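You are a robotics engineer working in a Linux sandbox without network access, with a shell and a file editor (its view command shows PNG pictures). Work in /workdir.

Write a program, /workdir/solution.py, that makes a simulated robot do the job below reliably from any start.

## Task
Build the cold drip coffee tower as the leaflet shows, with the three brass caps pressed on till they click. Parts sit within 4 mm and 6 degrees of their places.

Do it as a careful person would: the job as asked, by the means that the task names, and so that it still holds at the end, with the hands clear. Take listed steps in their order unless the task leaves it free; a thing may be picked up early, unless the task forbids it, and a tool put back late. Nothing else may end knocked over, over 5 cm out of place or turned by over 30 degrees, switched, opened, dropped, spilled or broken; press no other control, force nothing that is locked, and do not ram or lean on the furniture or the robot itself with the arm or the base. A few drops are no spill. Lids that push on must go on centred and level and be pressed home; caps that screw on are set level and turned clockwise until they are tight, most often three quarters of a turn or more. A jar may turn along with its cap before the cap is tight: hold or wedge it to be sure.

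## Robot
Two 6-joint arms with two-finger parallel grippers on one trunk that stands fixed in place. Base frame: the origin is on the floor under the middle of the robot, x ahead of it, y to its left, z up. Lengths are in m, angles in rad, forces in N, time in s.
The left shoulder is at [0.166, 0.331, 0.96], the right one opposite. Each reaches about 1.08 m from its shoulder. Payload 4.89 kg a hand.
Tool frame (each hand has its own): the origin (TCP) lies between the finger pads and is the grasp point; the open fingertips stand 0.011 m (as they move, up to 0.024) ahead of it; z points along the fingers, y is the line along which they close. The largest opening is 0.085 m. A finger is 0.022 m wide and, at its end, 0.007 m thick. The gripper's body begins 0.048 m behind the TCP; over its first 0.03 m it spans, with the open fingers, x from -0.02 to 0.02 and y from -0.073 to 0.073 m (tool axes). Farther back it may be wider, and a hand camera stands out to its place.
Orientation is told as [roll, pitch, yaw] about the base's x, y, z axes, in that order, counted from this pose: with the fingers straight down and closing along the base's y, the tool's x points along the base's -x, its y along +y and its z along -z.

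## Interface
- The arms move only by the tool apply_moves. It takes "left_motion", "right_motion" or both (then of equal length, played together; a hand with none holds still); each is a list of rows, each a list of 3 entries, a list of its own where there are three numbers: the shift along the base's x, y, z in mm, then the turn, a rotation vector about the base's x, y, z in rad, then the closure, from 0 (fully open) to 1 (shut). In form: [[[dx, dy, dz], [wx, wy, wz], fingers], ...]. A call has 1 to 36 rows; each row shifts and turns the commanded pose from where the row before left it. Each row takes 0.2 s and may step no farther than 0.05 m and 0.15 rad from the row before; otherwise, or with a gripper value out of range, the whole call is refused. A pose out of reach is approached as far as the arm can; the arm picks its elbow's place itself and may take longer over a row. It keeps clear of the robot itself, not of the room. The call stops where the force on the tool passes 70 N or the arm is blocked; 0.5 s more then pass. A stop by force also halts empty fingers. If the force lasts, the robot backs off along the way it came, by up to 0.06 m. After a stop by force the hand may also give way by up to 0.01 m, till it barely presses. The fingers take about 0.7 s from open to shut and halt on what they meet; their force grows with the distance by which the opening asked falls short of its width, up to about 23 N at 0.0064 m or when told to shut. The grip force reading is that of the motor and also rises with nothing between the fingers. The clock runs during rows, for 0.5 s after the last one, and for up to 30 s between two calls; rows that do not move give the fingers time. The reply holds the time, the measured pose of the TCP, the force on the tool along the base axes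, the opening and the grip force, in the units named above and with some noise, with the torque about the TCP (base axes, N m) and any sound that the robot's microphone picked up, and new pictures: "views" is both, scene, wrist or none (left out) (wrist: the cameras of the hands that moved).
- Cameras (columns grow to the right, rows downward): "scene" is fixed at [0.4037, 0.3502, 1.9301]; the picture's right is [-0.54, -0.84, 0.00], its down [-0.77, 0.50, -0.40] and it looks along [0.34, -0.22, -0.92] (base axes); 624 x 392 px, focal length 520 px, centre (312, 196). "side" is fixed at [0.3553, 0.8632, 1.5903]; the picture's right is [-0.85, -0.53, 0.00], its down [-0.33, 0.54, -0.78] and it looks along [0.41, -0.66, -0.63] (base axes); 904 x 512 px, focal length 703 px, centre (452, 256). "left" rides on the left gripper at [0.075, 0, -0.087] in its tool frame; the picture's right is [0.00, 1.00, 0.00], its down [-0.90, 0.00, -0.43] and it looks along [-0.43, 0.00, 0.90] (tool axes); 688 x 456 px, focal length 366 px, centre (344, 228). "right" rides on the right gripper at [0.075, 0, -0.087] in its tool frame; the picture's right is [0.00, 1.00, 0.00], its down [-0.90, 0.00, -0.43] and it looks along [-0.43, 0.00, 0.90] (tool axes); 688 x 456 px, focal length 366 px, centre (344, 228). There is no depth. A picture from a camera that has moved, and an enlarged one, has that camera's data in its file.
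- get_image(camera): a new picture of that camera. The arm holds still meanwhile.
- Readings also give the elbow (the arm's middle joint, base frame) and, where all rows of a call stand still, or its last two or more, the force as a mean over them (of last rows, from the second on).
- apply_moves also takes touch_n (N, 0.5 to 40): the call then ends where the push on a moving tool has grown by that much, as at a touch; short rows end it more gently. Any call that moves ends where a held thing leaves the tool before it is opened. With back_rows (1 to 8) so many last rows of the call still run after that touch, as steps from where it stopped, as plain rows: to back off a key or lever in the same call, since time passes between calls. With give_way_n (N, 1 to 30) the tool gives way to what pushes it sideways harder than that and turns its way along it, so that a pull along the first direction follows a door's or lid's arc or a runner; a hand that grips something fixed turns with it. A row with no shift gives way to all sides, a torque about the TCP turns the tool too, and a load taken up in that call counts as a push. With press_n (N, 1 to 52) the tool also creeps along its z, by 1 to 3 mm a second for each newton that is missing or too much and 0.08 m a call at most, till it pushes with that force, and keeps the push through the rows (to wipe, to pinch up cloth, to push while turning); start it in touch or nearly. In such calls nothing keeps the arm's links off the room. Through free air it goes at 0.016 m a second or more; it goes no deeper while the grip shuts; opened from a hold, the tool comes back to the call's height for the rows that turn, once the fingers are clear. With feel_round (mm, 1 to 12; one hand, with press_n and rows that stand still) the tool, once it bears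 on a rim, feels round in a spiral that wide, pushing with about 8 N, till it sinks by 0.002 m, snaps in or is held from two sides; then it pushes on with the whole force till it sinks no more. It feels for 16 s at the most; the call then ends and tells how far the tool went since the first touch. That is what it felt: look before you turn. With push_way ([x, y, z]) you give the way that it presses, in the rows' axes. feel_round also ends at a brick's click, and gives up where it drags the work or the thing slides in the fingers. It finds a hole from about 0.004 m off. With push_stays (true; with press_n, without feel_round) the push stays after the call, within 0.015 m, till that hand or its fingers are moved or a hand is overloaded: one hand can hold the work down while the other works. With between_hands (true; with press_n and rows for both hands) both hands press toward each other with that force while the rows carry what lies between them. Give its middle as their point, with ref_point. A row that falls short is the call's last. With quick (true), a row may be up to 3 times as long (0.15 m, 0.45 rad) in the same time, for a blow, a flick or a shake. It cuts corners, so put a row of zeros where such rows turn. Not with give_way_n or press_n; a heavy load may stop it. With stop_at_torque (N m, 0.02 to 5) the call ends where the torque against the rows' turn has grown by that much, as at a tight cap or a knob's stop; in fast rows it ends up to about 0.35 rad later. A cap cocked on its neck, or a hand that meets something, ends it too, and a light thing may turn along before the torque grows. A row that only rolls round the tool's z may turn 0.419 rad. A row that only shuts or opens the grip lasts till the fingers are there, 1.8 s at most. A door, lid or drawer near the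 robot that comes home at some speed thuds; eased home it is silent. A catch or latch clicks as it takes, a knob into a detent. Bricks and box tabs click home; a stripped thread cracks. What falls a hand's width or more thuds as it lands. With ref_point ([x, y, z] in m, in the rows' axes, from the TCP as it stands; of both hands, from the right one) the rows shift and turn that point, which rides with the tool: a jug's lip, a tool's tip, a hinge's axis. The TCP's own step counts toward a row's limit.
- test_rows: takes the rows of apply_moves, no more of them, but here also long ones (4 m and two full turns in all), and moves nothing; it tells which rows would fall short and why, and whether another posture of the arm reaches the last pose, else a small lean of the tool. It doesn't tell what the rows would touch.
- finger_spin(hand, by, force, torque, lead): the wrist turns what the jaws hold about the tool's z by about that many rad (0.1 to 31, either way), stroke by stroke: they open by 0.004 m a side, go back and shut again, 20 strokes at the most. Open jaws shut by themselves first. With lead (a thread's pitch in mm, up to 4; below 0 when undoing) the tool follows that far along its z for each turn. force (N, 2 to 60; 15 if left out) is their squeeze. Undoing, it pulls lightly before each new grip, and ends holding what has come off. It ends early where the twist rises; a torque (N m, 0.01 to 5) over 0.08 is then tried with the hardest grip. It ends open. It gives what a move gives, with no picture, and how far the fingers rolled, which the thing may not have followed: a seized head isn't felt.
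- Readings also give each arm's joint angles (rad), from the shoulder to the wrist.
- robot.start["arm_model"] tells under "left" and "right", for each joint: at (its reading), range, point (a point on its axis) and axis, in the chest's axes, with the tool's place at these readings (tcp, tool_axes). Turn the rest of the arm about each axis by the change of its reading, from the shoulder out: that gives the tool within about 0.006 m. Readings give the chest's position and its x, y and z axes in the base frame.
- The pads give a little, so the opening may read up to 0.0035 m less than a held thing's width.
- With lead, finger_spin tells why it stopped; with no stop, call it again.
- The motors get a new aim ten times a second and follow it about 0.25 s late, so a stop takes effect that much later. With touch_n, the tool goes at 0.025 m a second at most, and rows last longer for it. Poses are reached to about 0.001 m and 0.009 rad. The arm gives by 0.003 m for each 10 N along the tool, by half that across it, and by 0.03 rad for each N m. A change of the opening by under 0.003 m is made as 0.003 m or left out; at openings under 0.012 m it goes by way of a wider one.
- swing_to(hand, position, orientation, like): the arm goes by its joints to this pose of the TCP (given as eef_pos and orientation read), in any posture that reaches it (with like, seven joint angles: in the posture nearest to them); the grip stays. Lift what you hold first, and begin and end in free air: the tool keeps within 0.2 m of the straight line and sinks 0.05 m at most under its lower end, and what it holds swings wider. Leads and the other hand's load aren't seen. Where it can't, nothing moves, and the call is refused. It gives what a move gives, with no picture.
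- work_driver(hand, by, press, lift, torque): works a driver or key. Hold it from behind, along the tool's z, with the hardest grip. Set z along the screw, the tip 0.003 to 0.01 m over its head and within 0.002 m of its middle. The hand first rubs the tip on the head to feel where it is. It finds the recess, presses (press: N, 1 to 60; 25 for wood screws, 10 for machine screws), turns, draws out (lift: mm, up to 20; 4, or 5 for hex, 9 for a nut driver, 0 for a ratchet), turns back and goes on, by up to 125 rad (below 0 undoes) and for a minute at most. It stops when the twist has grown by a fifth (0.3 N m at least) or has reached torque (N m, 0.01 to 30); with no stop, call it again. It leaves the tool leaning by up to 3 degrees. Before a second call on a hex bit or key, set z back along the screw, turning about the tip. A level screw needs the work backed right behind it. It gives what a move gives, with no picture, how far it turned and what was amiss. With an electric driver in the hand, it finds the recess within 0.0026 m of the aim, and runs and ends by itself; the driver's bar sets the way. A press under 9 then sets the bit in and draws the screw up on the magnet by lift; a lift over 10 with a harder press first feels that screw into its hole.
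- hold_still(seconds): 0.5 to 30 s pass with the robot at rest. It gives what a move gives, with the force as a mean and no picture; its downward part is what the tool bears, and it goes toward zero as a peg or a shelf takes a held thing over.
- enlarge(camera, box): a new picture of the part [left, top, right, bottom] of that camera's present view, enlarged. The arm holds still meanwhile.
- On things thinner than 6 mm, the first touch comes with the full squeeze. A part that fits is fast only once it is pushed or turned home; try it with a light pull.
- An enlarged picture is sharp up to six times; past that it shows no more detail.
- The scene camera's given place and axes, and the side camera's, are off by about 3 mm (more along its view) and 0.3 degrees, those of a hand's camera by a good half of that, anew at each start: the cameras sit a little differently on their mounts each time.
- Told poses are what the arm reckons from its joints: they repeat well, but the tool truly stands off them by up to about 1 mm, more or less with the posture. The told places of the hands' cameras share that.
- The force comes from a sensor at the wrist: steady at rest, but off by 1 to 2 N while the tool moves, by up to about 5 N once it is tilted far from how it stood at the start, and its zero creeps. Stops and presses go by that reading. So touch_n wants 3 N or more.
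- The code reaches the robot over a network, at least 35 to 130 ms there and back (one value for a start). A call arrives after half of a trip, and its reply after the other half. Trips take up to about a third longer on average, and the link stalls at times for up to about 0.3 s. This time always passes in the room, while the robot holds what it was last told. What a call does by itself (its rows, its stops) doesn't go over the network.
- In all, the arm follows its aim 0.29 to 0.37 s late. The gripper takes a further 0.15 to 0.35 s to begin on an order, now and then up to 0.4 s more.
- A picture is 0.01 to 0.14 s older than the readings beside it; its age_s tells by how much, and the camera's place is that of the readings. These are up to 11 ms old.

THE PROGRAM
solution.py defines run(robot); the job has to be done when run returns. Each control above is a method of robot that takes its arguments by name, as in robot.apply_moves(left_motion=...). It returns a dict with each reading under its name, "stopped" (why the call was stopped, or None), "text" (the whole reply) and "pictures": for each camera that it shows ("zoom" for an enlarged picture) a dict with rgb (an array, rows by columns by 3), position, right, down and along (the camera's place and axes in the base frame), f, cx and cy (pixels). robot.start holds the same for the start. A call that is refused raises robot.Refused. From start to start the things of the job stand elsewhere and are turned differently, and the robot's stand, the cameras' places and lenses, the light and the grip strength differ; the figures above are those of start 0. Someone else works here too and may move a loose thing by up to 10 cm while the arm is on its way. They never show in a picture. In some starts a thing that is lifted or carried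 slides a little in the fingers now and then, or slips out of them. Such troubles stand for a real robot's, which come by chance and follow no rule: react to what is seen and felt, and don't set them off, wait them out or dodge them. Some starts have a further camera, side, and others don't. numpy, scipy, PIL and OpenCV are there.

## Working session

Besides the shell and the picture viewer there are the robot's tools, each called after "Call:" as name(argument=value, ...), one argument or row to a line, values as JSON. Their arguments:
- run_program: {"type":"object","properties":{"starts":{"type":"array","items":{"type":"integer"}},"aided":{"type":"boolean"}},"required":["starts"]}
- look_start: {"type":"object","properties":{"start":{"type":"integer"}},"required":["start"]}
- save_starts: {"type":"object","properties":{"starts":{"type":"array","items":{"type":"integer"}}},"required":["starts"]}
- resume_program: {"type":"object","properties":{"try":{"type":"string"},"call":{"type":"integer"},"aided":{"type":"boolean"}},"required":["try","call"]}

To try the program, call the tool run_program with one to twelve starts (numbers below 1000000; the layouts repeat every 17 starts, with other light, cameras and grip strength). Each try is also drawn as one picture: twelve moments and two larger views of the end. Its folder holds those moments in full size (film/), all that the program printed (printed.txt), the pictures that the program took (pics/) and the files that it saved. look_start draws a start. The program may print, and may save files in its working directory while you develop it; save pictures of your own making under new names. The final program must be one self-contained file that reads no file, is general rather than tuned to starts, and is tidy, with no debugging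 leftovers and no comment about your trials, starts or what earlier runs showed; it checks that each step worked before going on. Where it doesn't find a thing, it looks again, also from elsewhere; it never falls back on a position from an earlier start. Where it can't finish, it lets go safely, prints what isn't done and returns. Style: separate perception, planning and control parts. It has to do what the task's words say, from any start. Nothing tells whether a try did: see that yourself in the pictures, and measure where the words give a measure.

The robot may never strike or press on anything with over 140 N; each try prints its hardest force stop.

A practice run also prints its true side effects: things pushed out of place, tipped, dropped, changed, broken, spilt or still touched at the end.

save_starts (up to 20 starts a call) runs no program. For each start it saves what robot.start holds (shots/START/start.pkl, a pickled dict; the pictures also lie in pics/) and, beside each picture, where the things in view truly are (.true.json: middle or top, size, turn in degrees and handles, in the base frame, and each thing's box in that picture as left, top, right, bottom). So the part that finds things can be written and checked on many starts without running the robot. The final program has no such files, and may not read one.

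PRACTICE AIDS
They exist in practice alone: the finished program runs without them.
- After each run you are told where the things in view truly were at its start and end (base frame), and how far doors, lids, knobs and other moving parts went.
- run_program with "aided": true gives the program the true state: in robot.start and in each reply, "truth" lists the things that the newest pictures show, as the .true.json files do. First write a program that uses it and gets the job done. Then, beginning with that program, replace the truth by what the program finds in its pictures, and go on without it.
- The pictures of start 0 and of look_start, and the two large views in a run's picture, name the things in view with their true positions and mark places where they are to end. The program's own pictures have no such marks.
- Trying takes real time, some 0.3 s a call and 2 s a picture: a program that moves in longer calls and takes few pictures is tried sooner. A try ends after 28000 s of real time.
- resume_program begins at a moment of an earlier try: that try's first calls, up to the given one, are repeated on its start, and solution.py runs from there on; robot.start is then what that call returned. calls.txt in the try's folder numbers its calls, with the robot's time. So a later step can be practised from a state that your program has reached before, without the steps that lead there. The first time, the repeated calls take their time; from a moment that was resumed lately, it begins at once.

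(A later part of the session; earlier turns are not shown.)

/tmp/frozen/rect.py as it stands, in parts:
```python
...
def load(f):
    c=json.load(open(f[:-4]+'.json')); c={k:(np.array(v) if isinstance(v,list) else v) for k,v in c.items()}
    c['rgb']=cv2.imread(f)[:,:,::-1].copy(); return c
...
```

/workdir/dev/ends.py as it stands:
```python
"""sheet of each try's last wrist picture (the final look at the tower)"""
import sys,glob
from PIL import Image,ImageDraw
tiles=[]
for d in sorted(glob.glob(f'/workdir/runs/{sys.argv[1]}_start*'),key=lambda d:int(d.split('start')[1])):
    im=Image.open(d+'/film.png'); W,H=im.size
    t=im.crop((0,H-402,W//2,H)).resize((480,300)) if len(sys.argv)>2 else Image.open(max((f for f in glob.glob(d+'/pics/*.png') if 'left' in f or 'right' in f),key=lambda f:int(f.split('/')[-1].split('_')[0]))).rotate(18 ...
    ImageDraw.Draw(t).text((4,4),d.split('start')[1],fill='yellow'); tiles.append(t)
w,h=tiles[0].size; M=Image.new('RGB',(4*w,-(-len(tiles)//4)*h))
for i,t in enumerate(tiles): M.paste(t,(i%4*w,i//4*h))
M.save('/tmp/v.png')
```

Call:
run_program(
  starts=[109,110,111,112,113,114,115,116,117,118,119,120],
)

```text
start 109: the program ran to its end; ended at 948 s after 369 calls; force stops 0; side effects: none; picture: runs/036_start109/film.png
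truly, at the start (base frame, m): tower base middle [0.873, -0.066, 0.757], turned -75.0 degrees; long post middle [0.775, 0.39, 0.831], turned -90.0 degrees; short post middle [0.775, 0.33, 0.816], turned -90.0 degrees; long post middle [0.835, 0.39, 0.831], turned -90.0 degrees; short post middle [0.835, 0.33, 0.816], turned -90.0 degrees; long post middle [0.895, 0.39, 0.831], turned -90.0 degrees; short post middle [0.895, 0.33, 0.816], turned -90.0 degrees; tower plate middle [0.75, 0.17, 0.771], turned -90.0 degrees; tower plate middle [0.96, 0.17, 0.771], turned 90.0 degrees; carafe middle [0.839, -0.285, 0.781], turned -114.0 degrees; drip funnel middle [0.95, -0.45, 0.808], turned -90.0 degrees; coffee chamber middle [1.071, -0.444, 0.78], turned 18.0 degrees; filter sieve middle [0.831, -0.475, 0.771], turned 170.0 degrees; drip spreader middle [0.837, -0.569, 0.752], turned 35.0 degrees; water globe middle [0.95, -0.265, 0.833], turned -90.0 degrees; globe stopper middle [0.633, -0.365, 0.749], turned -141.0 degrees
truly, at the end (base frame, m): tower base middle [0.873, -0.066, 0.757], turned -75.0 degrees; long post middle [0.944, -0.047, 0.841], turned -150.0 degrees; short post middle [0.944, -0.046, 0.973], turned -110.0 degrees; long post middle [0.829, -0.151, 0.841], turned -90.0 degrees; short post middle [0.828, -0.151, 0.973], turned -120.0 degrees; long post middle [0.792, -0.016, 0.841], turned -80.0 degrees; short post middle [0.792, -0.015, 0.973], turned -109.0 degrees; tower plate middle [0.874, -0.065, 0.901], turned -75.0 degrees; tower plate middle [0.874, -0.065, 1.018], turned -75.0 degrees; carafe middle [0.874, -0.066, 0.801], turned -99.0 degrees; drip funnel middle [0.874, -0.066, 0.836], turned -44.0 degrees; coffee chamber middle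 [0.874, -0.064, 0.902], turned 49.0 degrees; filter sieve middle [0.874, -0.064, 0.923], turned -159.0 degrees; drip spreader middle [0.875, -0.065, 0.959], turned 64.0 degrees; water globe middle [0.875, -0.065, 1.051], turned -74.0 degrees; globe stopper middle [0.875, -0.064, 1.113], turned -107.0 degrees

start 110: the program ran to its end; ended at 928 s after 377 calls; force stops 0; side effects: none; picture: runs/036_start110/film.png
truly, at the start (base frame, m): tower base middle [0.858, 0.055, 0.757], turned -97.0 degrees; long post middle [0.775, 0.49, 0.831], turned -90.0 degrees; short post middle [0.775, 0.43, 0.816], turned -90.0 degrees; long post middle [0.835, 0.49, 0.831], turned -90.0 degrees; short post middle [0.835, 0.43, 0.816], turned -90.0 degrees; long post middle [0.895, 0.49, 0.831], turned -90.0 degrees; short post middle [0.895, 0.43, 0.816], turned -90.0 degrees; tower plate middle [0.75, 0.27, 0.771], turned -90.0 degrees; tower plate middle [0.96, 0.27, 0.771], turned 90.0 degrees; carafe middle [0.806, -0.237, 0.781], turned -65.0 degrees; drip funnel middle [0.95, -0.35, 0.808], turned -90.0 degrees; coffee chamber middle [0.95, -0.265, 0.801], turned -90.0 degrees; filter sieve middle [0.931, -0.478, 0.771], turned -131.0 degrees; drip spreader middle [0.682, -0.307, 0.752], turned 56.0 degrees; water globe middle [0.95, -0.165, 0.833], turned -90.0 degrees; globe stopper middle [0.827, -0.364, 0.749], turned 142.0 degrees
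truly, at the end (base frame, m): tower base middle [0.858, 0.055, 0.757], turned -97.0 degrees; long post middle [0.931, 0.047, 0.841], turned -120.0 degrees; short post middle [0.931, 0.047, 0.973], turned -121.0 degrees; long post middle [0.801, 0.132, 0.841], turned -69.0 degrees; short post middle [0.8, 0.133, 0.973], turned -115.0 degrees; long post middle [0.785, -0.006, 0.841], turned -80.0 degrees; short post middle [0.785, -0.006, 0.973], turned -125.0 degrees; tower plate middle [0.858, 0.055, 0.901], turned -96.0 degrees; tower plate middle [0.859, 0.056, 1.018], turned -96.0 degrees; carafe middle [0.86, 0.055, 0.801], turned -45.0 degrees; drip funnel middle [0.86, 0.056, 0.836], turned -36.0 degrees; coffee chamber middle [0.859, 0.055, 0.902], turned -100.0 degrees; filter sieve middle [0.86, 0.055, 0.923], turned 175.0 degrees; drip spreader middle [0.86, 0.055, 0.959], turned 85.0 degrees; water globe middle [0.859, 0.057, 1.051], turned -80.0 degrees; globe stopper middle [0.86, 0.057, 1.113], turned 172.0 degrees

start 111: the program ran to its end; ended at 2097 s after 782 calls; force stops 0; side effects: none; picture: runs/036_start111/film.png
truly, at the start (base frame, m): tower base middle [0.886, 0.029, 0.757], turned -155.0 degrees; long post middle [0.775, 0.49, 0.831], turned -90.0 degrees; short post middle [0.775, 0.43, 0.816], turned -90.0 degrees; long post middle [0.835, 0.49, 0.831], turned -90.0 degrees; short post middle [0.835, 0.43, 0.816], turned -90.0 degrees; long post middle [0.895, 0.49, 0.831], turned -90.0 degrees; short post middle [0.895, 0.43, 0.816], turned -90.0 degrees; tower plate middle [0.75, 0.27, 0.771], turned -90.0 degrees; tower plate middle [0.96, 0.27, 0.771], turned 90.0 degrees; carafe middle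 [0.67, 0.036, 0.781], turned 99.0 degrees; drip funnel middle [0.95, -0.35, 0.808], turned -90.0 degrees; coffee chamber middle [1.098, -0.43, 0.78], turned 31.0 degrees; filter sieve middle [0.809, -0.39, 0.771], turned -45.0 degrees; drip spreader middle [0.747, -0.163, 0.752], turned 124.0 degrees; water globe middle [0.95, -0.165, 0.833], turned -90.0 degrees; globe stopper middle [0.71, -0.322, 0.749], turned 151.0 degrees
truly, at the end (base frame, m): tower base middle [0.885, 0.029, 0.757], turned -155.0 degrees; long post middle [0.92, 0.118, 0.841], turned -99.0 degrees; short post middle [0.819, -0.24, 0.806], turned -1.0 degrees; long post middle [0.917, -0.037, 0.841], turned -124.0 degrees; short post middle [0.93, 0.034, 0.919], turned -179.0 degrees; long post middle [0.794, 0.059, 0.841], turned -83.0 degrees; short post middle [0.86, 0.292, 0.817], turned 130.0 degrees; tower plate middle [0.885, 0.029, 0.901], turned -155.0 degrees; tower plate middle [0.927, 0.223, 0.771], turned 96.0 degrees; carafe middle [0.887, 0.029, 0.801], turned 98.0 degrees; drip funnel middle [0.887, 0.028, 0.836], turned -39.0 degrees; coffee chamber middle [0.886, 0.027, 0.902], turned 36.0 degrees; filter sieve middle [0.885, 0.029, 0.923], turned -24.0 degrees; drip spreader middle [0.885, 0.03, 0.96], turned 125.0 degrees; water globe middle [0.95, -0.165, 0.833], turned -90.0 degrees; globe stopper middle [0.71, -0.322, 0.749], turned 151.0 degrees
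Setback: the cap doesn't go in
Setback: the tower isn't where it was
Setback: the short post isn't in its place
Setback: the short post isn't where it was
Setback: the short post can't be put there as it is held
Setback: the short post doesn't go in
Setback: the short post doesn't go in
Setback: the short post doesn't go in
Setback: the left hand didn't arrive (stopped in row 6 (left hand): the arm was blocked (hand on something outside); the commanded pose is now the measured one)
Giving up: too many setbacks.  Not done: short post 0, cap 0, cap 2, cap 1, globe, stopper, needle.

start 112: the program ran to its end; ended at 994 s after 408 calls; force stops 0; side effects: none; picture: runs/036_start112/film.png
truly, at the start (base frame, m): tower base middle [0.833, 0.019, 0.757], turned -90.0 degrees; long post middle [0.775, 0.49, 0.831], turned -90.0 degrees; short post middle [0.775, 0.43, 0.816], turned -90.0 degrees; long post middle [0.835, 0.49, 0.831], turned -90.0 degrees; short post middle [0.835, 0.43, 0.816], turned -90.0 degrees; long post middle [0.895, 0.49, 0.831], turned -90.0 degrees; short post middle [0.895, 0.43, 0.816], turned -90.0 degrees; tower plate middle [0.75, 0.27, 0.771], turned -90.0 degrees; tower plate middle [0.96, 0.27, 0.771], turned 90.0 degrees; carafe middle [0.787, -0.236, 0.781], turned 168.0 degrees; drip funnel middle [0.95, -0.35, 0.808], turned -90.0 degrees; coffee chamber middle [0.675, -0.239, 0.78], turned -6.0 degrees; filter sieve middle [0.782, -0.386, 0.771], turned 93.0 degrees; drip spreader middle [0.687, -0.376, 0.752], turned 137.0 degrees; water globe middle [0.95, -0.165, 0.833], turned -90.0 degrees; globe stopper middle [0.674, -0.048, 0.749], turned -47.0 degrees
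truly, at the end (base frame, m): tower base middle [0.833, 0.019, 0.757], turned -90.0 degrees; long post middle [0.906, 0.019, 0.841], turned -120.0 degrees; short post middle [0.906, 0.02, 0.973], turned -120.0 degrees; long post middle [0.767, 0.089, 0.841], turned -74.0 degrees; short post middle [0.767, 0.09, 0.973], turned -120.0 degrees; long post middle [0.767, -0.051, 0.841], turned -82.0 degrees; short post middle [0.767, -0.051, 0.973], turned -130.0 degrees; tower plate middle [0.832, 0.019, 0.901], turned -90.0 degrees; tower plate middle [0.832, 0.02, 1.018], turned -90.0 degrees; carafe middle [0.834, 0.019, 0.801], turned -172.0 degrees; drip funnel middle [0.834, 0.019, 0.836], turned -40.0 degrees; coffee chamber middle [0.832, 0.019, 0.902], turned 155.0 degrees; filter sieve middle [0.832, 0.019, 0.923], turned 128.0 degrees; drip spreader middle [0.832, 0.02, 0.959], turned 172.0 degrees; water globe middle [0.833, 0.02, 1.051], turned -85.0 degrees; globe stopper middle [0.833, 0.02, 1.113], turned -37.0 degrees
Setback: the left hand didn't arrive (stopped in row 5 (left hand): the held thing left the tool; the commanded pose is now the measured one)
Setback: the sieve isn't between the fingers

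start 113: the program ran to its end; ended at 1371 s after 500 calls; force stops 0; side effects: none; picture: runs/036_start113/film.png
truly, at the start (base frame, m): tower base middle [0.835, 0.035, 0.757], turned -165.0 degrees; long post middle [0.775, 0.49, 0.831], turned -90.0 degrees; short post middle [0.775, 0.43, 0.816], turned -90.0 degrees; long post middle [0.835, 0.49, 0.831], turned -90.0 degrees; short post middle [0.835, 0.43, 0.816], turned -90.0 degrees; long post middle [0.895, 0.49, 0.831], turned -90.0 degrees; short post middle [0.895, 0.43, 0.816], turned -90.0 degrees; tower plate middle [0.75, 0.27, 0.771], turned -90.0 degrees; tower plate middle [0.96, 0.27, 0.771], turned 90.0 degrees; carafe middle [0.786, -0.153, 0.781], turned 160.0 degrees; drip funnel middle [0.95, -0.35, 0.808], turned -90.0 degrees; coffee chamber middle [0.681, -0.296, 0.78], turned -25.0 degrees; filter sieve middle [0.797, -0.32, 0.771], turned -89.0 degrees; drip spreader middle [0.848, -0.438, 0.752], turned 130.0 degrees; water globe middle [0.95, -0.165, 0.833], turned -90.0 degrees; globe stopper middle [0.713, -0.444, 0.749], turned -169.0 degrees
truly, at the end (base frame, m): tower base middle [0.835, 0.035, 0.757], turned -165.0 degrees; long post middle [0.885, 0.116, 0.841], turned -100.0 degrees; short post middle [0.885, 0.116, 0.973], turned -113.0 degrees; long post middle [0.853, -0.036, 0.841], turned -122.0 degrees; short post middle [0.853, -0.036, 0.973], turned -126.0 degrees; long post middle [0.75, 0.081, 0.841], turned -75.0 degrees; short post middle [0.75, 0.081, 0.973], turned -120.0 degrees; tower plate middle [0.835, 0.035, 0.901], turned -165.0 degrees; tower plate middle [0.834, 0.034, 1.018], turned -166.0 degrees; carafe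 middle [0.836, 0.034, 0.801], turned 170.0 degrees; drip funnel middle [0.836, 0.034, 0.836], turned -40.0 degrees; coffee chamber middle [0.836, 0.035, 0.902], turned 0.0 degrees; filter sieve middle [0.835, 0.036, 0.923], turned -64.0 degrees; drip spreader middle [0.835, 0.036, 0.959], turned 165.0 degrees; water globe middle [0.835, 0.035, 1.051], turned -85.0 degrees; globe stopper middle [0.835, 0.034, 1.113], turned -134.0 degrees
Setback: the left hand didn't arrive (stopped in row 5 (left hand): the held thing left the tool; the commanded pose is now the measured one)

start 114: the program ran to its end; ended at 981 s after 387 calls; force stops 0; side effects: none; picture: runs/036_start114/film.png
truly, at the start (base frame, m): tower base middle [0.86, 0.021, 0.757], turned -85.0 degrees; long post middle [0.775, 0.49, 0.831], turned -90.0 degrees; short post middle [0.775, 0.43, 0.816], turned -90.0 degrees; long post middle [0.835, 0.49, 0.831], turned -90.0 degrees; short post middle [0.835, 0.43, 0.816], turned -90.0 degrees; long post middle [0.895, 0.49, 0.831], turned -90.0 degrees; short post middle [0.895, 0.43, 0.816], turned -90.0 degrees; tower plate middle [0.75, 0.27, 0.771], turned -90.0 degrees; tower plate middle [0.96, 0.27, 0.771], turned 90.0 degrees; carafe middle [0.69, -0.272, 0.781], turned -18.0 degrees; drip funnel middle [0.95, -0.35, 0.808], turned -90.0 degrees; coffee chamber middle [0.95, -0.265, 0.801], turned -90.0 degrees; filter sieve middle [0.874, -0.448, 0.771], turned 157.0 degrees; drip spreader middle [0.78, -0.146, 0.752], turned 88.0 degrees; water globe middle [0.95, -0.165, 0.833], turned -90.0 degrees; globe stopper middle [0.667, -0.088, 0.749], turned 45.0 degrees
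truly, at the end (base frame, m): tower base middle [0.86, 0.021, 0.757], turned -85.0 degrees; long post middle [0.933, 0.028, 0.841], turned -119.0 degrees; short post middle [0.932, 0.028, 0.973], turned -120.0 degrees; long post middle [0.801, -0.054, 0.841], turned -84.0 degrees; short post middle [0.801, -0.055, 0.973], turned -130.0 degrees; long post middle [0.788, 0.085, 0.841], turned -74.0 degrees; short post middle [0.788, 0.085, 0.973], turned -120.0 degrees; tower plate middle [0.861, 0.021, 0.901], turned -85.0 degrees; tower plate middle [0.86, 0.021, 1.018], turned -85.0 degrees; drip funnel middle [0.861, 0.02, 0.836], turned -40.0 degrees; coffee chamber middle [0.861, 0.02, 0.902], turned -100.0 degrees; filter sieve middle [0.861, 0.021, 0.923], turned -155.0 degrees; drip spreader middle [0.862, 0.021, 0.959], turned 93.0 degrees; water globe middle [0.861, 0.021, 1.051], turned -70.0 degrees; globe stopper middle [0.86, 0.021, 1.113], turned 50.0 degrees; drip rod middle [0.861, 0.02, 1.081], turned -55.0 degrees
Setback: the sieve isn't between the fingers

start 115: the program ran to its end; ended at 987 s after 380 calls; force stops 0; side effects: none; picture: runs/036_start115/film.png
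truly, at the start (base frame, m): tower base middle [0.795, -0.021, 0.757], turned -178.0 degrees; long post middle [0.775, 0.44, 0.831], turned -90.0 degrees; short post middle [0.775, 0.38, 0.816], turned -90.0 degrees; long post middle [0.835, 0.44, 0.831], turned -90.0 degrees; short post middle [0.835, 0.38, 0.816], turned -90.0 degrees; long post middle [0.895, 0.44, 0.831], turned -90.0 degrees; short post middle [0.895, 0.38, 0.816], turned -90.0 degrees; tower plate middle [0.75, 0.22, 0.771], turned -90.0 degrees; tower plate middle [0.96, 0.22, 0.771], turned 90.0 degrees; carafe middle [0.793, -0.194, 0.781], turned 92.0 degrees; drip funnel middle [0.95, -0.4, 0.808], turned -90.0 degrees; coffee chamber middle [0.852, -0.352, 0.78], turned 15.0 degrees; filter sieve middle [0.815, -0.45, 0.771], turned -74.0 degrees; drip spreader middle [0.726, -0.314, 0.752], turned -67.0 degrees; water globe middle [0.95, -0.215, 0.833], turned -90.0 degrees; globe stopper middle [1.039, -0.462, 0.749], turned -4.0 degrees
truly, at the end (base frame, m): tower base middle [0.795, -0.021, 0.757], turned -178.0 degrees; long post middle [0.864, 0.047, 0.841], turned -105.0 degrees; short post middle [0.863, 0.048, 0.973], turned -120.0 degrees; long post middle [0.797, -0.094, 0.841], turned -65.0 degrees; short post middle [0.797, -0.094, 0.973], turned -115.0 degrees; long post middle [0.724, 0.043, 0.841], turned -80.0 degrees; short post middle [0.724, 0.043, 0.973], turned -110.0 degrees; tower plate middle [0.795, -0.021, 0.901], turned -179.0 degrees; tower plate middle [0.795, -0.021, 1.018], turned -179.0 degrees; carafe middle [0.797, -0.021, 0.801], turned 102.0 degrees; drip funnel middle [0.797, -0.021, 0.836], turned -40.0 degrees; coffee chamber middle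 [0.795, -0.021, 0.902], turned 104.0 degrees; filter sieve middle [0.795, -0.022, 0.923], turned -39.0 degrees; drip spreader middle [0.795, -0.021, 0.959], turned -48.0 degrees; water globe middle [0.795, -0.02, 1.051], turned -70.0 degrees; globe stopper middle [0.794, -0.02, 1.113], turned 35.0 degrees
Setback: the chamber isn't between the fingers

start 116: the program ran to its end; ended at 1071 s after 406 calls; force stops 0; side effects: none; picture: runs/036_start116/film.png
truly, at the start (base frame, m): tower base middle [0.868, 0.044, 0.757], turned -100.0 degrees; long post middle [0.775, 0.49, 0.831], turned -90.0 degrees; short post middle [0.775, 0.43, 0.816], turned -90.0 degrees; long post middle [0.835, 0.49, 0.831], turned -90.0 degrees; short post middle [0.835, 0.43, 0.816], turned -90.0 degrees; long post middle [0.895, 0.49, 0.831], turned -90.0 degrees; short post middle [0.895, 0.43, 0.816], turned -90.0 degrees; tower plate middle [0.75, 0.27, 0.771], turned -90.0 degrees; tower plate middle [0.96, 0.27, 0.771], turned 90.0 degrees; carafe middle [0.68, 0.036, 0.781], turned -172.0 degrees; drip funnel middle [0.95, -0.35, 0.808], turned -90.0 degrees; coffee chamber middle [0.95, -0.265, 0.801], turned -90.0 degrees; filter sieve middle [0.689, -0.112, 0.771], turned 110.0 degrees; drip spreader middle [0.844, -0.203, 0.752], turned 21.0 degrees; water globe middle [0.95, -0.165, 0.833], turned -90.0 degrees; globe stopper middle [0.692, -0.228, 0.749], turned -117.0 degrees
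truly, at the end (base frame, m): tower base middle [0.868, 0.044, 0.757], turned -100.0 degrees; long post middle [0.939, 0.032, 0.841], turned -125.0 degrees; short post middle [0.939, 0.032, 0.973], turned -120.0 degrees; long post middle [0.815, 0.125, 0.841], turned -70.0 degrees; short post middle [0.815, 0.124, 0.973], turned -115.0 degrees; long post middle [0.79, -0.013, 0.841], turned -80.0 degrees; short post middle [0.79, -0.013, 0.973], turned -123.0 degrees; tower plate middle [0.868, 0.044, 0.901], turned -100.0 degrees; tower plate middle [0.868, 0.044, 1.018], turned -100.0 degrees; carafe middle [0.868, 0.044, 0.801], turned -173.0 degrees; drip funnel middle [0.868, 0.045, 0.836], turned -35.0 degrees; coffee chamber middle [0.867, 0.045, 0.902], turned -101.0 degrees; filter sieve middle [0.868, 0.045, 0.923], turned 124.0 degrees; drip spreader middle [0.867, 0.045, 0.959], turned 33.0 degrees; water globe middle [0.869, 0.045, 1.051], turned -80.0 degrees; globe stopper middle [0.869, 0.046, 1.113], turned -106.0 degrees
Setback: the left hand didn't arrive (stopped in row 6 (left hand): the held thing left the tool; the commanded pose is now the measured one)
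Setback: the spreader isn't between the fingers

start 117: the program ran to its end; ended at 1168 s after 468 calls; force stops 0; side effects: none; picture: runs/036_start117/film.png
truly, at the start (base frame, m): tower base middle [0.924, 0.055, 0.757], turned -1.0 degrees; long post middle [0.775, 0.49, 0.831], turned -90.0 degrees; short post middle [0.775, 0.43, 0.816], turned -90.0 degrees; long post middle [0.835, 0.49, 0.831], turned -90.0 degrees; short post middle [0.835, 0.43, 0.816], turned -90.0 degrees; long post middle [0.895, 0.49, 0.831], turned -90.0 degrees; short post middle [0.895, 0.43, 0.816], turned -90.0 degrees; tower plate middle [0.75, 0.27, 0.771], turned -90.0 degrees; tower plate middle [0.96, 0.27, 0.771], turned 90.0 degrees; carafe middle [0.728, 0.101, 0.781], turned -91.0 degrees; drip funnel middle [0.95, -0.35, 0.808], turned -90.0 degrees; coffee chamber middle [0.95, -0.265, 0.801], turned -90.0 degrees; filter sieve middle [0.79, -0.178, 0.771], turned 179.0 degrees; drip spreader middle [0.669, -0.101, 0.752], turned 155.0 degrees; water globe middle [0.95, -0.165, 0.833], turned -90.0 degrees; globe stopper middle [0.75, -0.266, 0.749], turned 42.0 degrees
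truly, at the end (base frame, m): tower base middle [0.924, 0.054, 0.757], turned -1.0 degrees; long post middle [0.993, -0.013, 0.841], turned -116.0 degrees; short post middle [0.992, -0.012, 0.973], turned -130.0 degrees; long post middle [0.925, 0.127, 0.841], turned -70.0 degrees; short post middle [0.925, 0.127, 0.973], turned -116.0 degrees; long post middle [0.853, -0.011, 0.841], turned -77.0 degrees; short post middle [0.853, -0.011, 0.973], turned -125.0 degrees; tower plate middle [0.924, 0.054, 0.901], turned -1.0 degrees; tower plate middle [0.923, 0.054, 1.018], turned 0.0 degrees; carafe middle [0.924, 0.054, 0.801], turned -91.0 degrees; drip funnel middle [0.925, 0.054, 0.836], turned 5.0 degrees; coffee chamber middle [0.924, 0.054, 0.902], turned -95.0 degrees; filter sieve middle [0.924, 0.053, 0.923], turned -166.0 degrees; drip spreader middle [0.925, 0.053, 0.959], turned 171.0 degrees; water globe middle [0.923, 0.054, 1.051], turned 130.0 degrees; globe stopper middle [0.922, 0.054, 1.113], turned 54.0 degrees
Setback: the plate can't be put there as it is held
Setback: the plate can't be put there as it is held
Setback: the left hand didn't arrive (stopped in row 18 (left hand): the held thing left the tool; the commanded pose is now the measured one)
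Setback: the globe isn't in its place

start 118: the program ran to its end; ended at 1233 s after 464 calls; force stops 0; side effects: none; picture: runs/036_start118/film.png
truly, at the start (base frame, m): tower base middle [0.86, 0.095, 0.757], turned -101.0 degrees; long post middle [0.775, 0.54, 0.831], turned -90.0 degrees; short post middle [0.775, 0.48, 0.816], turned -90.0 degrees; long post middle [0.835, 0.54, 0.831], turned -90.0 degrees; short post middle [0.835, 0.48, 0.816], turned -90.0 degrees; long post middle [0.895, 0.54, 0.831], turned -90.0 degrees; short post middle [0.895, 0.48, 0.816], turned -90.0 degrees; tower plate middle [0.75, 0.32, 0.771], turned -90.0 degrees; tower plate middle [0.96, 0.32, 0.771], turned 90.0 degrees; carafe middle [0.648, -0.169, 0.781], turned -179.0 degrees; drip funnel middle [0.95, -0.3, 0.808], turned -90.0 degrees; coffee chamber middle [0.816, -0.283, 0.78], turned -2.0 degrees; filter sieve middle [0.67, -0.029, 0.771], turned 130.0 degrees; drip spreader middle [0.878, -0.399, 0.752], turned -22.0 degrees; water globe middle [0.95, -0.115, 0.833], turned -90.0 degrees; globe stopper middle [1.071, -0.302, 0.749], turned 10.0 degrees
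truly, at the end (base frame, m): tower base middle [0.86, 0.095, 0.757], turned -101.0 degrees; long post middle [0.931, 0.08, 0.841], turned -120.0 degrees; short post middle [0.931, 0.081, 0.973], turned -120.0 degrees; long post middle [0.809, 0.177, 0.841], turned -70.0 degrees; short post middle [0.809, 0.177, 0.973], turned -115.0 degrees; long post middle [0.781, 0.039, 0.841], turned -80.0 degrees; short post middle [0.781, 0.039, 0.973], turned -125.0 degrees; tower plate middle [0.86, 0.095, 0.901], turned -102.0 degrees; tower plate middle [0.86, 0.095, 1.018], turned -101.0 degrees; carafe middle [0.862, 0.095, 0.801], turned -163.0 degrees; drip funnel middle [0.862, 0.095, 0.836], turned -35.0 degrees; coffee chamber middle [0.861, 0.095, 0.902], turned 23.0 degrees; filter sieve middle [0.861, 0.095, 0.923], turned 146.0 degrees; drip spreader middle [0.86, 0.095, 0.959], turned 3.0 degrees; water globe middle [0.859, 0.095, 1.051], turned 43.0 degrees; globe stopper middle [0.859, 0.095, 1.113], turned 137.0 degrees
Setback: the globe isn't in its place
Setback: the globe can't be put there as it is held
Setback: the globe isn't in its place
Setback: the stopper isn't between the fingers

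start 119: the program ran to its end; ended at 962 s after 385 calls; force stops 0; side effects: none; picture: runs/036_start119/film.png
truly, at the start (base frame, m): tower base middle [0.841, 0.058, 0.757], turned -89.0 degrees; long post middle [0.775, 0.49, 0.831], turned -90.0 degrees; short post middle [0.775, 0.43, 0.816], turned -90.0 degrees; long post middle [0.835, 0.49, 0.831], turned -90.0 degrees; short post middle [0.835, 0.43, 0.816], turned -90.0 degrees; long post middle [0.895, 0.49, 0.831], turned -90.0 degrees; short post middle [0.895, 0.43, 0.816], turned -90.0 degrees; tower plate middle [0.75, 0.27, 0.771], turned -90.0 degrees; tower plate middle [0.96, 0.27, 0.771], turned 90.0 degrees; carafe middle [0.671, -0.061, 0.781], turned 166.0 degrees; drip funnel middle [0.95, -0.35, 0.808], turned -90.0 degrees; coffee chamber middle [0.783, -0.164, 0.78], turned -28.0 degrees; filter sieve middle [0.869, -0.29, 0.771], turned -26.0 degrees; drip spreader middle [0.8, -0.412, 0.752], turned 67.0 degrees; water globe middle [0.95, -0.165, 0.833], turned -90.0 degrees; globe stopper middle [0.643, -0.325, 0.749], turned -101.0 degrees
truly, at the end (base frame, m): tower base middle [0.841, 0.058, 0.757], turned -89.0 degrees; long post middle [0.914, 0.059, 0.841], turned -120.0 degrees; short post middle [0.913, 0.059, 0.973], turned -120.0 degrees; long post middle [0.777, -0.013, 0.841], turned -79.0 degrees; short post middle [0.777, -0.013, 0.973], turned -125.0 degrees; long post middle [0.773, 0.127, 0.841], turned -71.0 degrees; short post middle [0.773, 0.126, 0.973], turned -117.0 degrees; tower plate middle [0.841, 0.057, 0.901], turned -89.0 degrees; tower plate middle [0.841, 0.057, 1.018], turned -89.0 degrees; carafe middle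 [0.842, 0.057, 0.801], turned -179.0 degrees; drip funnel middle [0.841, 0.057, 0.836], turned -35.0 degrees; coffee chamber middle [0.842, 0.057, 0.902], turned -12.0 degrees; filter sieve middle [0.843, 0.057, 0.923], turned 0.0 degrees; drip spreader middle [0.843, 0.057, 0.959], turned 106.0 degrees; water globe middle [0.84, 0.058, 1.051], turned -80.0 degrees; globe stopper middle [0.84, 0.058, 1.113], turned -70.0 degrees

start 120: the program ran to its end; ended at 1030 s after 410 calls; force stops 0; side effects: none; picture: runs/036_start120/film.png
truly, at the start (base frame, m): tower base middle [0.841, 0.142, 0.757], turned -86.0 degrees; long post middle [0.775, 0.59, 0.831], turned -90.0 degrees; short post middle [0.775, 0.53, 0.816], turned -90.0 degrees; long post middle [0.835, 0.59, 0.831], turned -90.0 degrees; short post middle [0.835, 0.53, 0.816], turned -90.0 degrees; long post middle [0.895, 0.59, 0.831], turned -90.0 degrees; short post middle [0.895, 0.53, 0.816], turned -90.0 degrees; tower plate middle [0.75, 0.37, 0.771], turned -90.0 degrees; tower plate middle [0.96, 0.37, 0.771], turned 90.0 degrees; carafe middle [0.676, 0.117, 0.781], turned -4.0 degrees; drip funnel middle [0.95, -0.25, 0.808], turned -90.0 degrees; coffee chamber middle [0.753, -0.265, 0.78], turned -148.0 degrees; filter sieve middle [1.052, -0.258, 0.771], turned 86.0 degrees; drip spreader middle [0.824, -0.377, 0.752], turned -79.0 degrees; water globe middle [0.95, -0.065, 0.833], turned -90.0 degrees; globe stopper middle [0.763, -0.09, 0.749], turned -21.0 degrees
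truly, at the end (base frame, m): tower base middle [0.841, 0.142, 0.757], turned -86.0 degrees; long post middle [0.914, 0.147, 0.841], turned -130.0 degrees; short post middle [0.914, 0.147, 0.973], turned -115.0 degrees; long post middle [0.78, 0.068, 0.841], turned -75.0 degrees; short post middle [0.78, 0.068, 0.973], turned -116.0 degrees; long post middle [0.77, 0.208, 0.841], turned -63.0 degrees; short post middle [0.77, 0.208, 0.973], turned -109.0 degrees; tower plate middle [0.841, 0.143, 0.901], turned -86.0 degrees; tower plate middle [0.841, 0.142, 1.018], turned -86.0 degrees; carafe middle [0.841, 0.142, 0.801], turned -4.0 degrees; drip funnel middle [0.842, 0.142, 0.836], turned -30.0 degrees; coffee chamber middle [0.842, 0.143, 0.902], turned 114.0 degrees; filter sieve middle [0.841, 0.142, 0.923], turned 116.0 degrees; drip spreader middle [0.842, 0.142, 0.959], turned -48.0 degrees; water globe middle [0.842, 0.142, 1.051], turned 125.0 degrees; globe stopper middle [0.841, 0.142, 1.113], turned -1.0 degrees
Setback: the chamber isn't between the fingers
Setback: the globe isn't in its place
```

View /workdir/runs/036_start111/film.png

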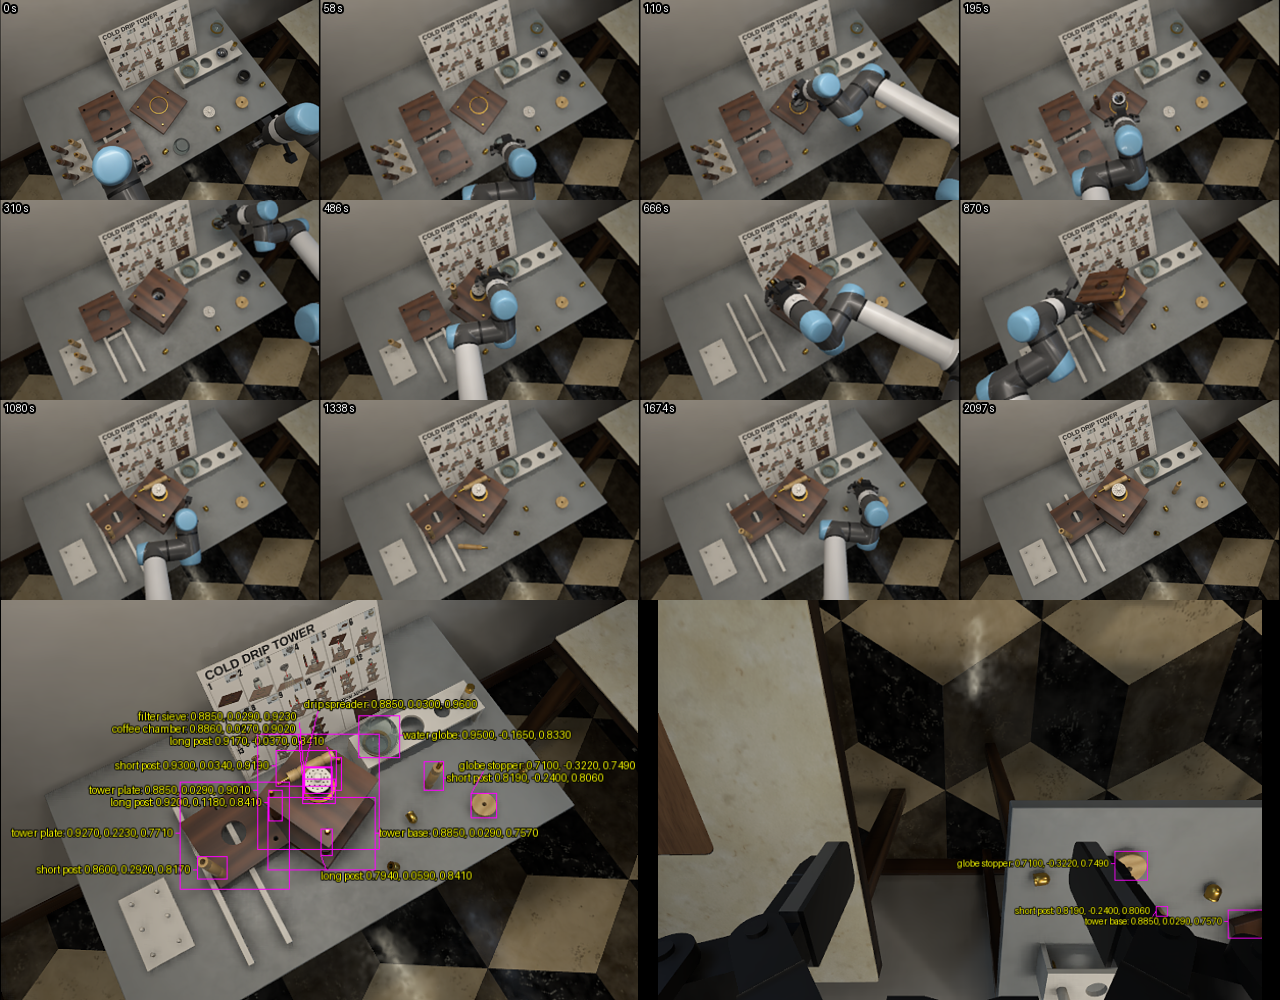

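```bash
cd /workdir; cp -r src /tmp/src_036; cp solution.py /tmp/solution_036.py; cat runs/036_start111/printed.txt; head -5 runs/036_start111/calls.txt | cut -c1-250; ls runs/036_start111/pics | wc -l; ls runs/036_start111/pics | tail -4; cat /tmp/s2.py
```

```text
Setback: the cap doesn't go in
Setback: the tower isn't where it was
Setback: the short post isn't in its place
Setback: the short post isn't where it was
Setback: the short post can't be put there as it is held
Setback: the short post doesn't go in
Setback: the short post doesn't go in
Setback: the short post doesn't go in
Setback: the left hand didn't arrive (stopped in row 6 (left hand): the arm was blocked (hand on something outside); the commanded pose is now the measured one)
Giving up: too many setbacks.  Not done: short post 0, cap 0, cap 2, cap 1, globe, stopper, needle.
1 3.3 s apply_moves
2 3.4 s get_image
3 4.3 s apply_moves
4 5.2 s apply_moves
5 7.9 s apply_moves
484
841_left.json
841_left.png
846_left.json
846_left.png
import cv2,numpy as np,glob,sys
d='/workdir/runs/%s/pics/'%sys.argv[1]; cols=int(sys.argv[2]); w=1860//cols; T=[]
for n in sys.argv[3:]:
    f=glob.glob(d+'%03d_*.png'%int(n))[0]
    im=cv2.imread(f)[::-1,::-1].astype(np.float32); im=np.clip((im/255)**.7*255,0,255).astype(np.uint8)
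    im=cv2.resize(im,(w,w*456//688),interpolation=cv2.INTER_AREA); cv2.putText(im,f.split('/')[-1][:-4],(4,14),0,.5,(0,255,255),1); T.append(im)
while len(T)%cols: T.append(np.zeros_like(T[0]))
cv2.imwrite('/tmp/v.png',np.vstack([np.hstack(T[i:i+cols]) for i in range(0,len(T),cols)]))
```

```bash
cd /workdir; awk '$2>600 && $2<900' runs/036_start111/calls.txt | cut -c1-170 | awk '{printf "%s %s%s | ", $1,$2,(NF>4? " "substr($0,index($0,$5),60):"")} END{print ""}'; python - <<'E'
import json,glob
for f in sorted(glob.glob('runs/036_start111/pics/*.json'))[150:270]:
    d=json.load(open(f)); 
    if f.endswith('true.json'): continue
    print(f.split('/')[-1][:-5],[round(x,3) for x in d['position']],end='; ')
E
```

```text
245 600.4 | 246 605.4 | 247 606.7 | 248 609.0 | 249 609.9 | 250 614.8 | 251 616.3 | 252 620.4 | 253 621.3 | 254 622.8 | 255 627.1 | 256 628.0 | 257 630.0 | 258 631.7 | 259 632.6 | 260 634.4 | 261 641.6 | 262 647.0 | 263 648.8 | 264 650.5 | 265 652.8 | 266 654.1 | 267 655.0 | 268 656.2 | 269 658.6 | 270 659.9 | 271 660.8 | 272 662.2 | 273 664.5 | 274 665.7 | 275 666.6 | 276 668.0 | 277 670.4 | 278 671.7 | 279 672.6 | 280 674.0 | 281 676.4 | 282 677.7 | 283 678.6 | 284 680.0 | 285 682.2 | 286 683.5 | 287 684.4 | 288 685.8 | 289 688.5 | 290 689.8 | 291 690.7 | 292 692.1 | 293 693.0 | 294 694.4 | 295 697.9 | 296 700.0 | 297 701.5 | 298 702.4 | 299 703.9 | 300 705.4 | 301 706.5 | 302 707.4 | 303 709.2 | 304 710.1 | 305 711.5 | 306 713.1 | 307 714.2 | 308 715.1 | 309 716.5 | 310 717.4 | 311 718.9 | 312 720.5 | 313 721.6 | 314 722.5 | 315 723.9 | 316 724.8 | 317 726.3 | 318 728.0 | 319 729.1 | 320 730.6 | 321 737.6 | 322 743.5 | 323 749.3 | 324 752.0 | 325 752.9 | 326 754.6 | 327 757.6 | 328 758.9 | 329 760.0 | 330 762.5 | 331 763.4 | 332 765.3 | 333 770.4 |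 334 771.3 | 335 776.0 | 336 777.5 | 337 781.8 | 338 782.7 | 339 784.2 | 340 788.5 | 341 789.4 | 342 790.9 | 343 792.6 | 344 793.5 | 345 803.0 | 346 809.3 | 347 810.2 | 348 811.8 | 349 826.1 | 350 832.4 | 351 835.9 | 352 836.8 | 353 838.6 | 354 841.1 | 355 842.4 | 356 844.9 | 357 845.8 | 358 853.2 | 359 857.7 | 360 858.6 | 361 863.3 | 362 865.4 | 363 870.1 | 364 871.0 | 365 874.7 | 366 875.6 | 367 883.5 | 368 884.4 | 
536_left [0.734, 0.093, 0.88]; 538_left [0.735, 0.082, 0.881]; 542_left [0.735, 0.082, 0.879]; 546_left [0.739, 0.082, 0.88]; 548_left [0.73, 0.091, 0.881]; 552_left [0.731, 0.091, 0.879]; 554_left [0.731, 0.083, 0.881]; 558_left [0.73, 0.084, 0.879]; 560_left [0.737, 0.092, 0.881]; 567_left [0.828, 0.135, 0.905]; 571_left [0.828, 0.136, 0.88]; 575_left [0.828, 0.135, 0.879]; 579_left [0.831, 0.136, 0.88]; 583_left [0.825, 0.135, 0.88]; 587_left [0.828, 0.132, 0.88]; 591_left [0.827, 0.139, 0.88]; 595_left [0.833, 0.135, 0.88]; 597_left [0.822, 0.137, 0.881]; 601_left [0.821, 0.135, 0.879]; 605_left [0.825, 0.131, 0.879]; 607_left [0.832, 0.141, 0.882]; 611_left [0.832, 0.14, 0.88]; 613_left [0.824, 0.14, 0.882]; 617_left [0.824, 0.141, 0.879]; 620_left [0.832, 0.132, 0.882]; 631_right [0.744, -0.209, 0.862]; 635_left [0.739, 0.229, 0.996]; 638_right [0.727, 0.06, 0.951]; 642_left [0.879, 0.189, 1.072]; 645_left [0.686, 0.055, 0.903]; 648_left [0.683, 0.056, 0.852]; 651_left [0.683, 0.056, 0.888]; 656_left [0.785, 0.536, 0.948]; 662_left [0.791, 0.598, 0.913]; 665_right [0.745, -0.209, 0.861]; 668_left [0.591, 0.38, 0.905]; 671_left [0.66, 0.398, 0.834]; 674_left [0.659, 0.398, 0.871]; 678_left [0.721, -0.171, 0.859]; 683_left [0.663, -0.131, 0.894]; 685_left [0.655, -0.144, 0.894]; 688_left [0.716, -0.179, 0.824]; 691_left [0.716, -0.179, 0.859]; 693_left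 [0.722, -0.17, 0.86]; 698_left [0.664, -0.13, 0.894]; 701_left [0.655, -0.144, 0.894]; 704_left [0.715, -0.181, 0.823]; 707_left [0.715, -0.181, 0.859]; 709_left [0.721, -0.171, 0.859]; 714_left [0.663, -0.132, 0.894]; 717_left [0.88, 0.188, 1.073]; 720_left [0.654, -0.145, 0.894]; 723_left [0.715, -0.18, 0.824]; 727_left [0.715, -0.18, 0.86]; 729_left [0.721, -0.172, 0.86]; 734_left [0.662, -0.131, 0.894]; 736_left [0.653, -0.146, 0.894]; 739_left [0.715, -0.181, 0.824]; 742_left [0.715, -0.181, 0.86]; 744_left [0.721, -0.172, 0.859]; 749_left [0.663, -0.131, 0.894]; 752_left [0.653, -0.145, 0.895]; 755_left [0.715, -0.18, 0.824]; 758_left [0.715, -0.18, 0.86]; 760_left [0.72, -0.172, 0.859]; 765_left [0.663, -0.132, 0.895]; 767_left [0.655, -0.145, 0.895]; 770_left [0.717, -0.181, 0.822]; 773_left [0.717, -0.182, 0.858]; 775_left [0.721, -0.171, 0.86]; 780_left [0.664, -0.131, 0.893]; 783_left [0.879, 0.188, 1.072]; 787_left [0.655, -0.144, 0.894]; 790_left [0.715, -0.18, 0.823]; 793_left [0.715, -0.18, 0.859]; 795_left [0.721, -0.172, 0.859]; 800_left [0.662, -0.131, 0.894]; 802_left [0.654, -0.144, 0.894]; 805_left [0.715, -0.181, 0.822]; 808_left [0.715, -0.181, 0.859]; 810_left [0.721, -0.171, 0.86]; 815_left [0.663, -0.131, 0.893]; 818_left [0.654, -0.146, 0.894]; 821_left [0.715, -0.181, 0.822]; 824_left [0.714, -0.181, 0.858]; 826_left [0.721, -0.172, 0.858]; 831_left [0.662, -0.131, 0.893]; 833_left [0.654, -0.145, 0.894]; 836_left [0.716, -0.18, 0.823]; 839_left [0.715, -0.18, 0.859]; 841_left [0.721, -0.171, 0.859]; 846_left [0.664, -0.132, 0.894]; 
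```

```bash
cd /workdir; python dev/ends.py 036; cp /tmp/v.png /tmp/ends36.png
```

```text
(no output)
```

```bash
cd /workdir; python - <<'E'
import json,glob
for f in sorted(glob.glob('runs/036_start111/pics/*.json')):
    n=int(f.split('/')[-1][:3])
    if 215<n<400 and not f.endswith('true.json'):
        d=json.load(open(f)); print(f.split('/')[-1][:-5],[round(x*1000,1) for x in d['position']],[round(x,2) for x in d['along']])
E
```

```text
217_left [801.8, 139.6, 1027.2] [0.93, -0.16, -0.34]
222_left [735.0, 151.8, 1060.2] [0.93, -0.16, -0.33]
224_left [651.0, 380.9, 903.9] [0.91, 0.24, -0.33]
227_left [718.5, 397.1, 833.2] [0.91, 0.25, -0.33]
231_left [718.4, 397.4, 868.7] [0.91, 0.25, -0.33]
233_left [803.9, 5.6, 1026.6] [0.89, -0.32, -0.33]
239_left [736.2, 29.4, 1060.2] [0.89, -0.33, -0.33]
241_left [711.4, 379.5, 904.2] [0.91, 0.25, -0.33]
244_left [780.2, 398.7, 832.3] [0.91, 0.24, -0.33]
247_left [780.3, 398.6, 868.8] [0.91, 0.24, -0.33]
249_left [678.2, 91.0, 1026.4] [0.91, -0.24, -0.33]
255_left [610.9, 109.1, 1058.5] [0.91, -0.24, -0.32]
258_left [886.2, 327.4, 942.5] [0.43, 0.0, -0.9]
261_left [884.8, 328.2, 863.6] [0.43, -0.0, -0.9]
265_left [884.9, 328.5, 898.8] [0.43, -0.0, -0.9]
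267_left [902.2, 194.4, 899.0] [-0.0, 0.43, -0.9]
272_left [901.5, 194.5, 963.8] [0.0, 0.43, -0.9]
276_left [811.1, 79.0, 1222.1] [0.23, -0.29, -0.93]
278_left [847.1, 327.7, 944.1] [0.61, -0.0, -0.79]
281_left [869.2, 326.8, 846.5] [0.61, 0.0, -0.8]
284_left [868.4, 326.9, 881.7] [0.61, 0.0, -0.79]
286_left [777.7, 43.7, 1141.1] [0.55, 0.25, -0.8]
292_left [758.7, 35.4, 1184.6] [0.55, 0.25, -0.8]
296_right [670.0, -156.0, 971.6] [0.06, -0.01, -1.0]
299_right [632.3, -152.5, 878.0] [0.07, -0.01, -1.0]
303_right [632.3, -152.3, 913.6] [0.07, -0.01, -1.0]
307_right [789.2, 106.0, 1074.2] [0.98, 0.09, -0.16]
311_right [788.0, 105.5, 1062.7] [0.98, 0.09, -0.16]
315_right [788.9, 106.2, 1062.8] [0.98, 0.09, -0.16]
320_right [785.3, 105.5, 1063.6] [0.98, 0.09, -0.16]
324_right [792.1, 105.8, 1063.2] [0.98, 0.09, -0.17]
328_right [787.8, 108.0, 1062.9] [0.98, 0.09, -0.16]
332_right [788.6, 102.8, 1062.8] [0.98, 0.09, -0.16]
336_right [782.7, 105.2, 1062.8] [0.98, 0.09, -0.16]
338_right [794.1, 105.8, 1065.6] [0.98, 0.09, -0.17]
344_right [794.7, 105.9, 1063.2] [0.98, 0.09, -0.17]
348_right [792.7, 110.0, 1062.8] [0.98, 0.09, -0.16]
350_right [785.4, 101.7, 1065.6] [0.98, 0.09, -0.16]
354_right [784.7, 101.1, 1062.6] [0.98, 0.09, -0.16]
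356_right [792.7, 101.7, 1065.1] [0.98, 0.09, -0.16]
360_right [793.1, 102.2, 1062.3] [0.98, 0.09, -0.16]
362_right [784.6, 109.0, 1066.7] [0.98, 0.09, -0.17]
372_right [760.1, -160.5, 921.9] [0.17, -0.0, -0.99]
378_right [703.4, -160.4, 968.8] [0.17, -0.0, -0.99]
381_right [745.0, -209.0, 861.6] [0.49, 0.85, -0.21]
385_left [694.0, 86.1, 968.2] [-0.07, 0.19, -0.98]
389_left [701.4, 66.0, 871.5] [-0.07, 0.19, -0.98]
392_left [701.1, 66.3, 907.5] [-0.07, 0.19, -0.98]
395_left [836.9, 204.7, 1026.2] [0.69, -0.7, 0.21]
```

View /tmp/ends36.png

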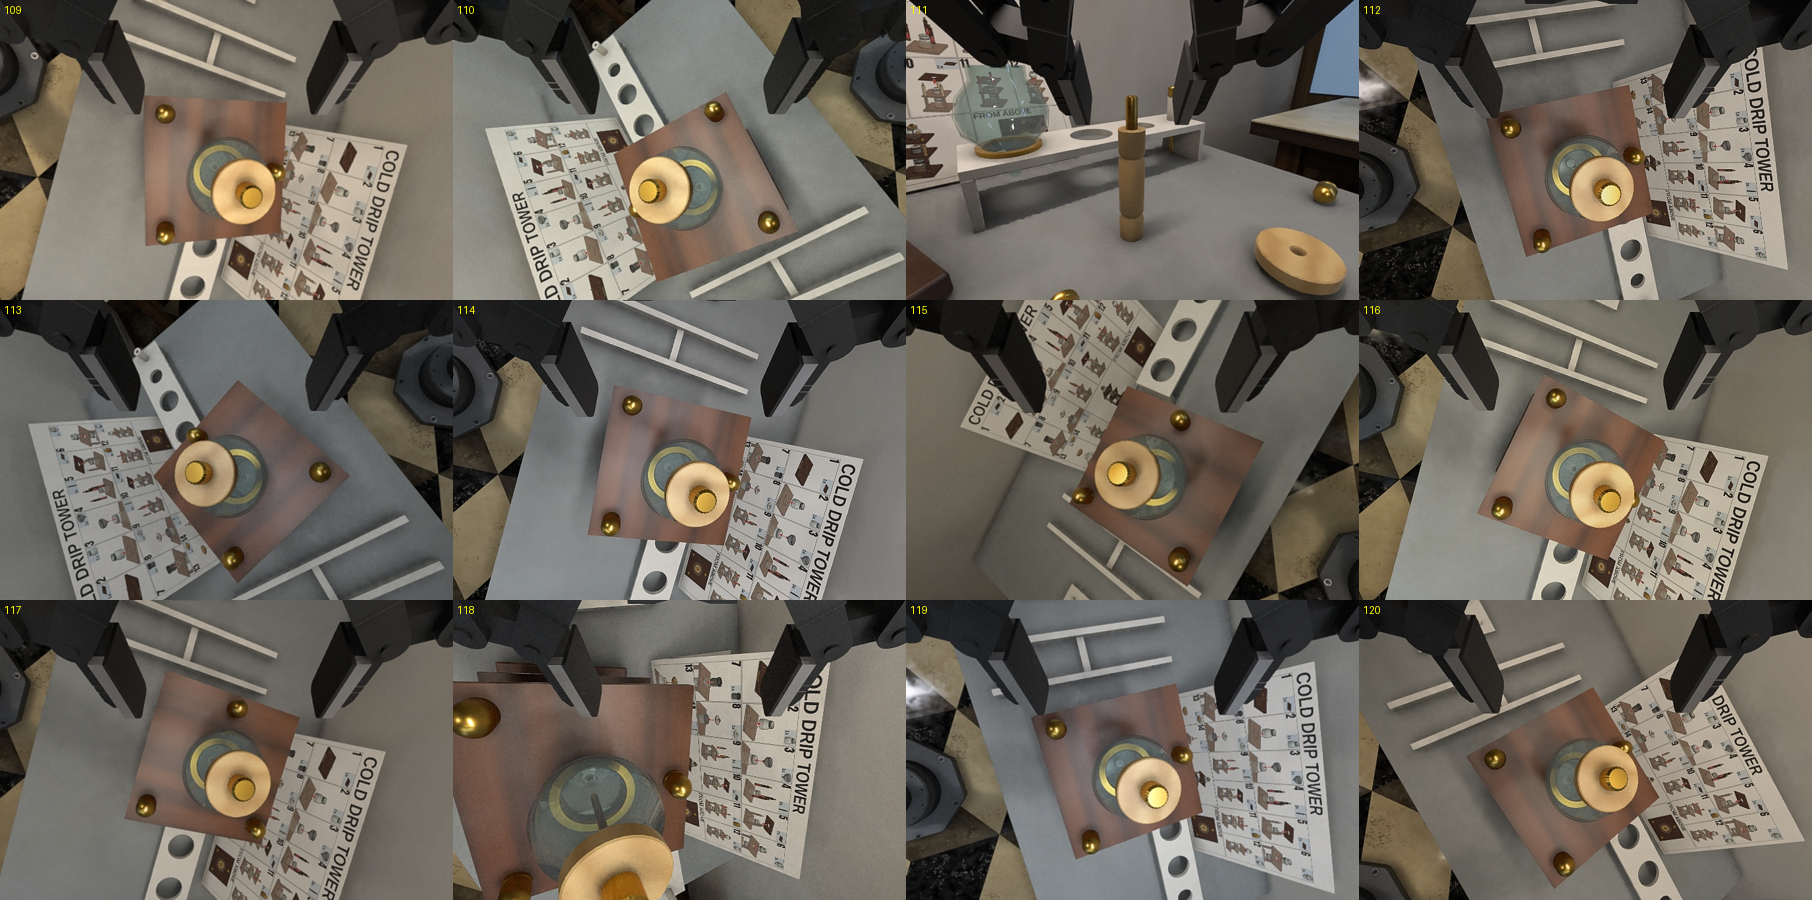

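```bash
cd /workdir; python /tmp/s2.py 036_start111 4 286 292 296 299 303 307 311 315 320 328 338 344 350 356 362 372 378 381 385 395
```

```text
(no output)
```

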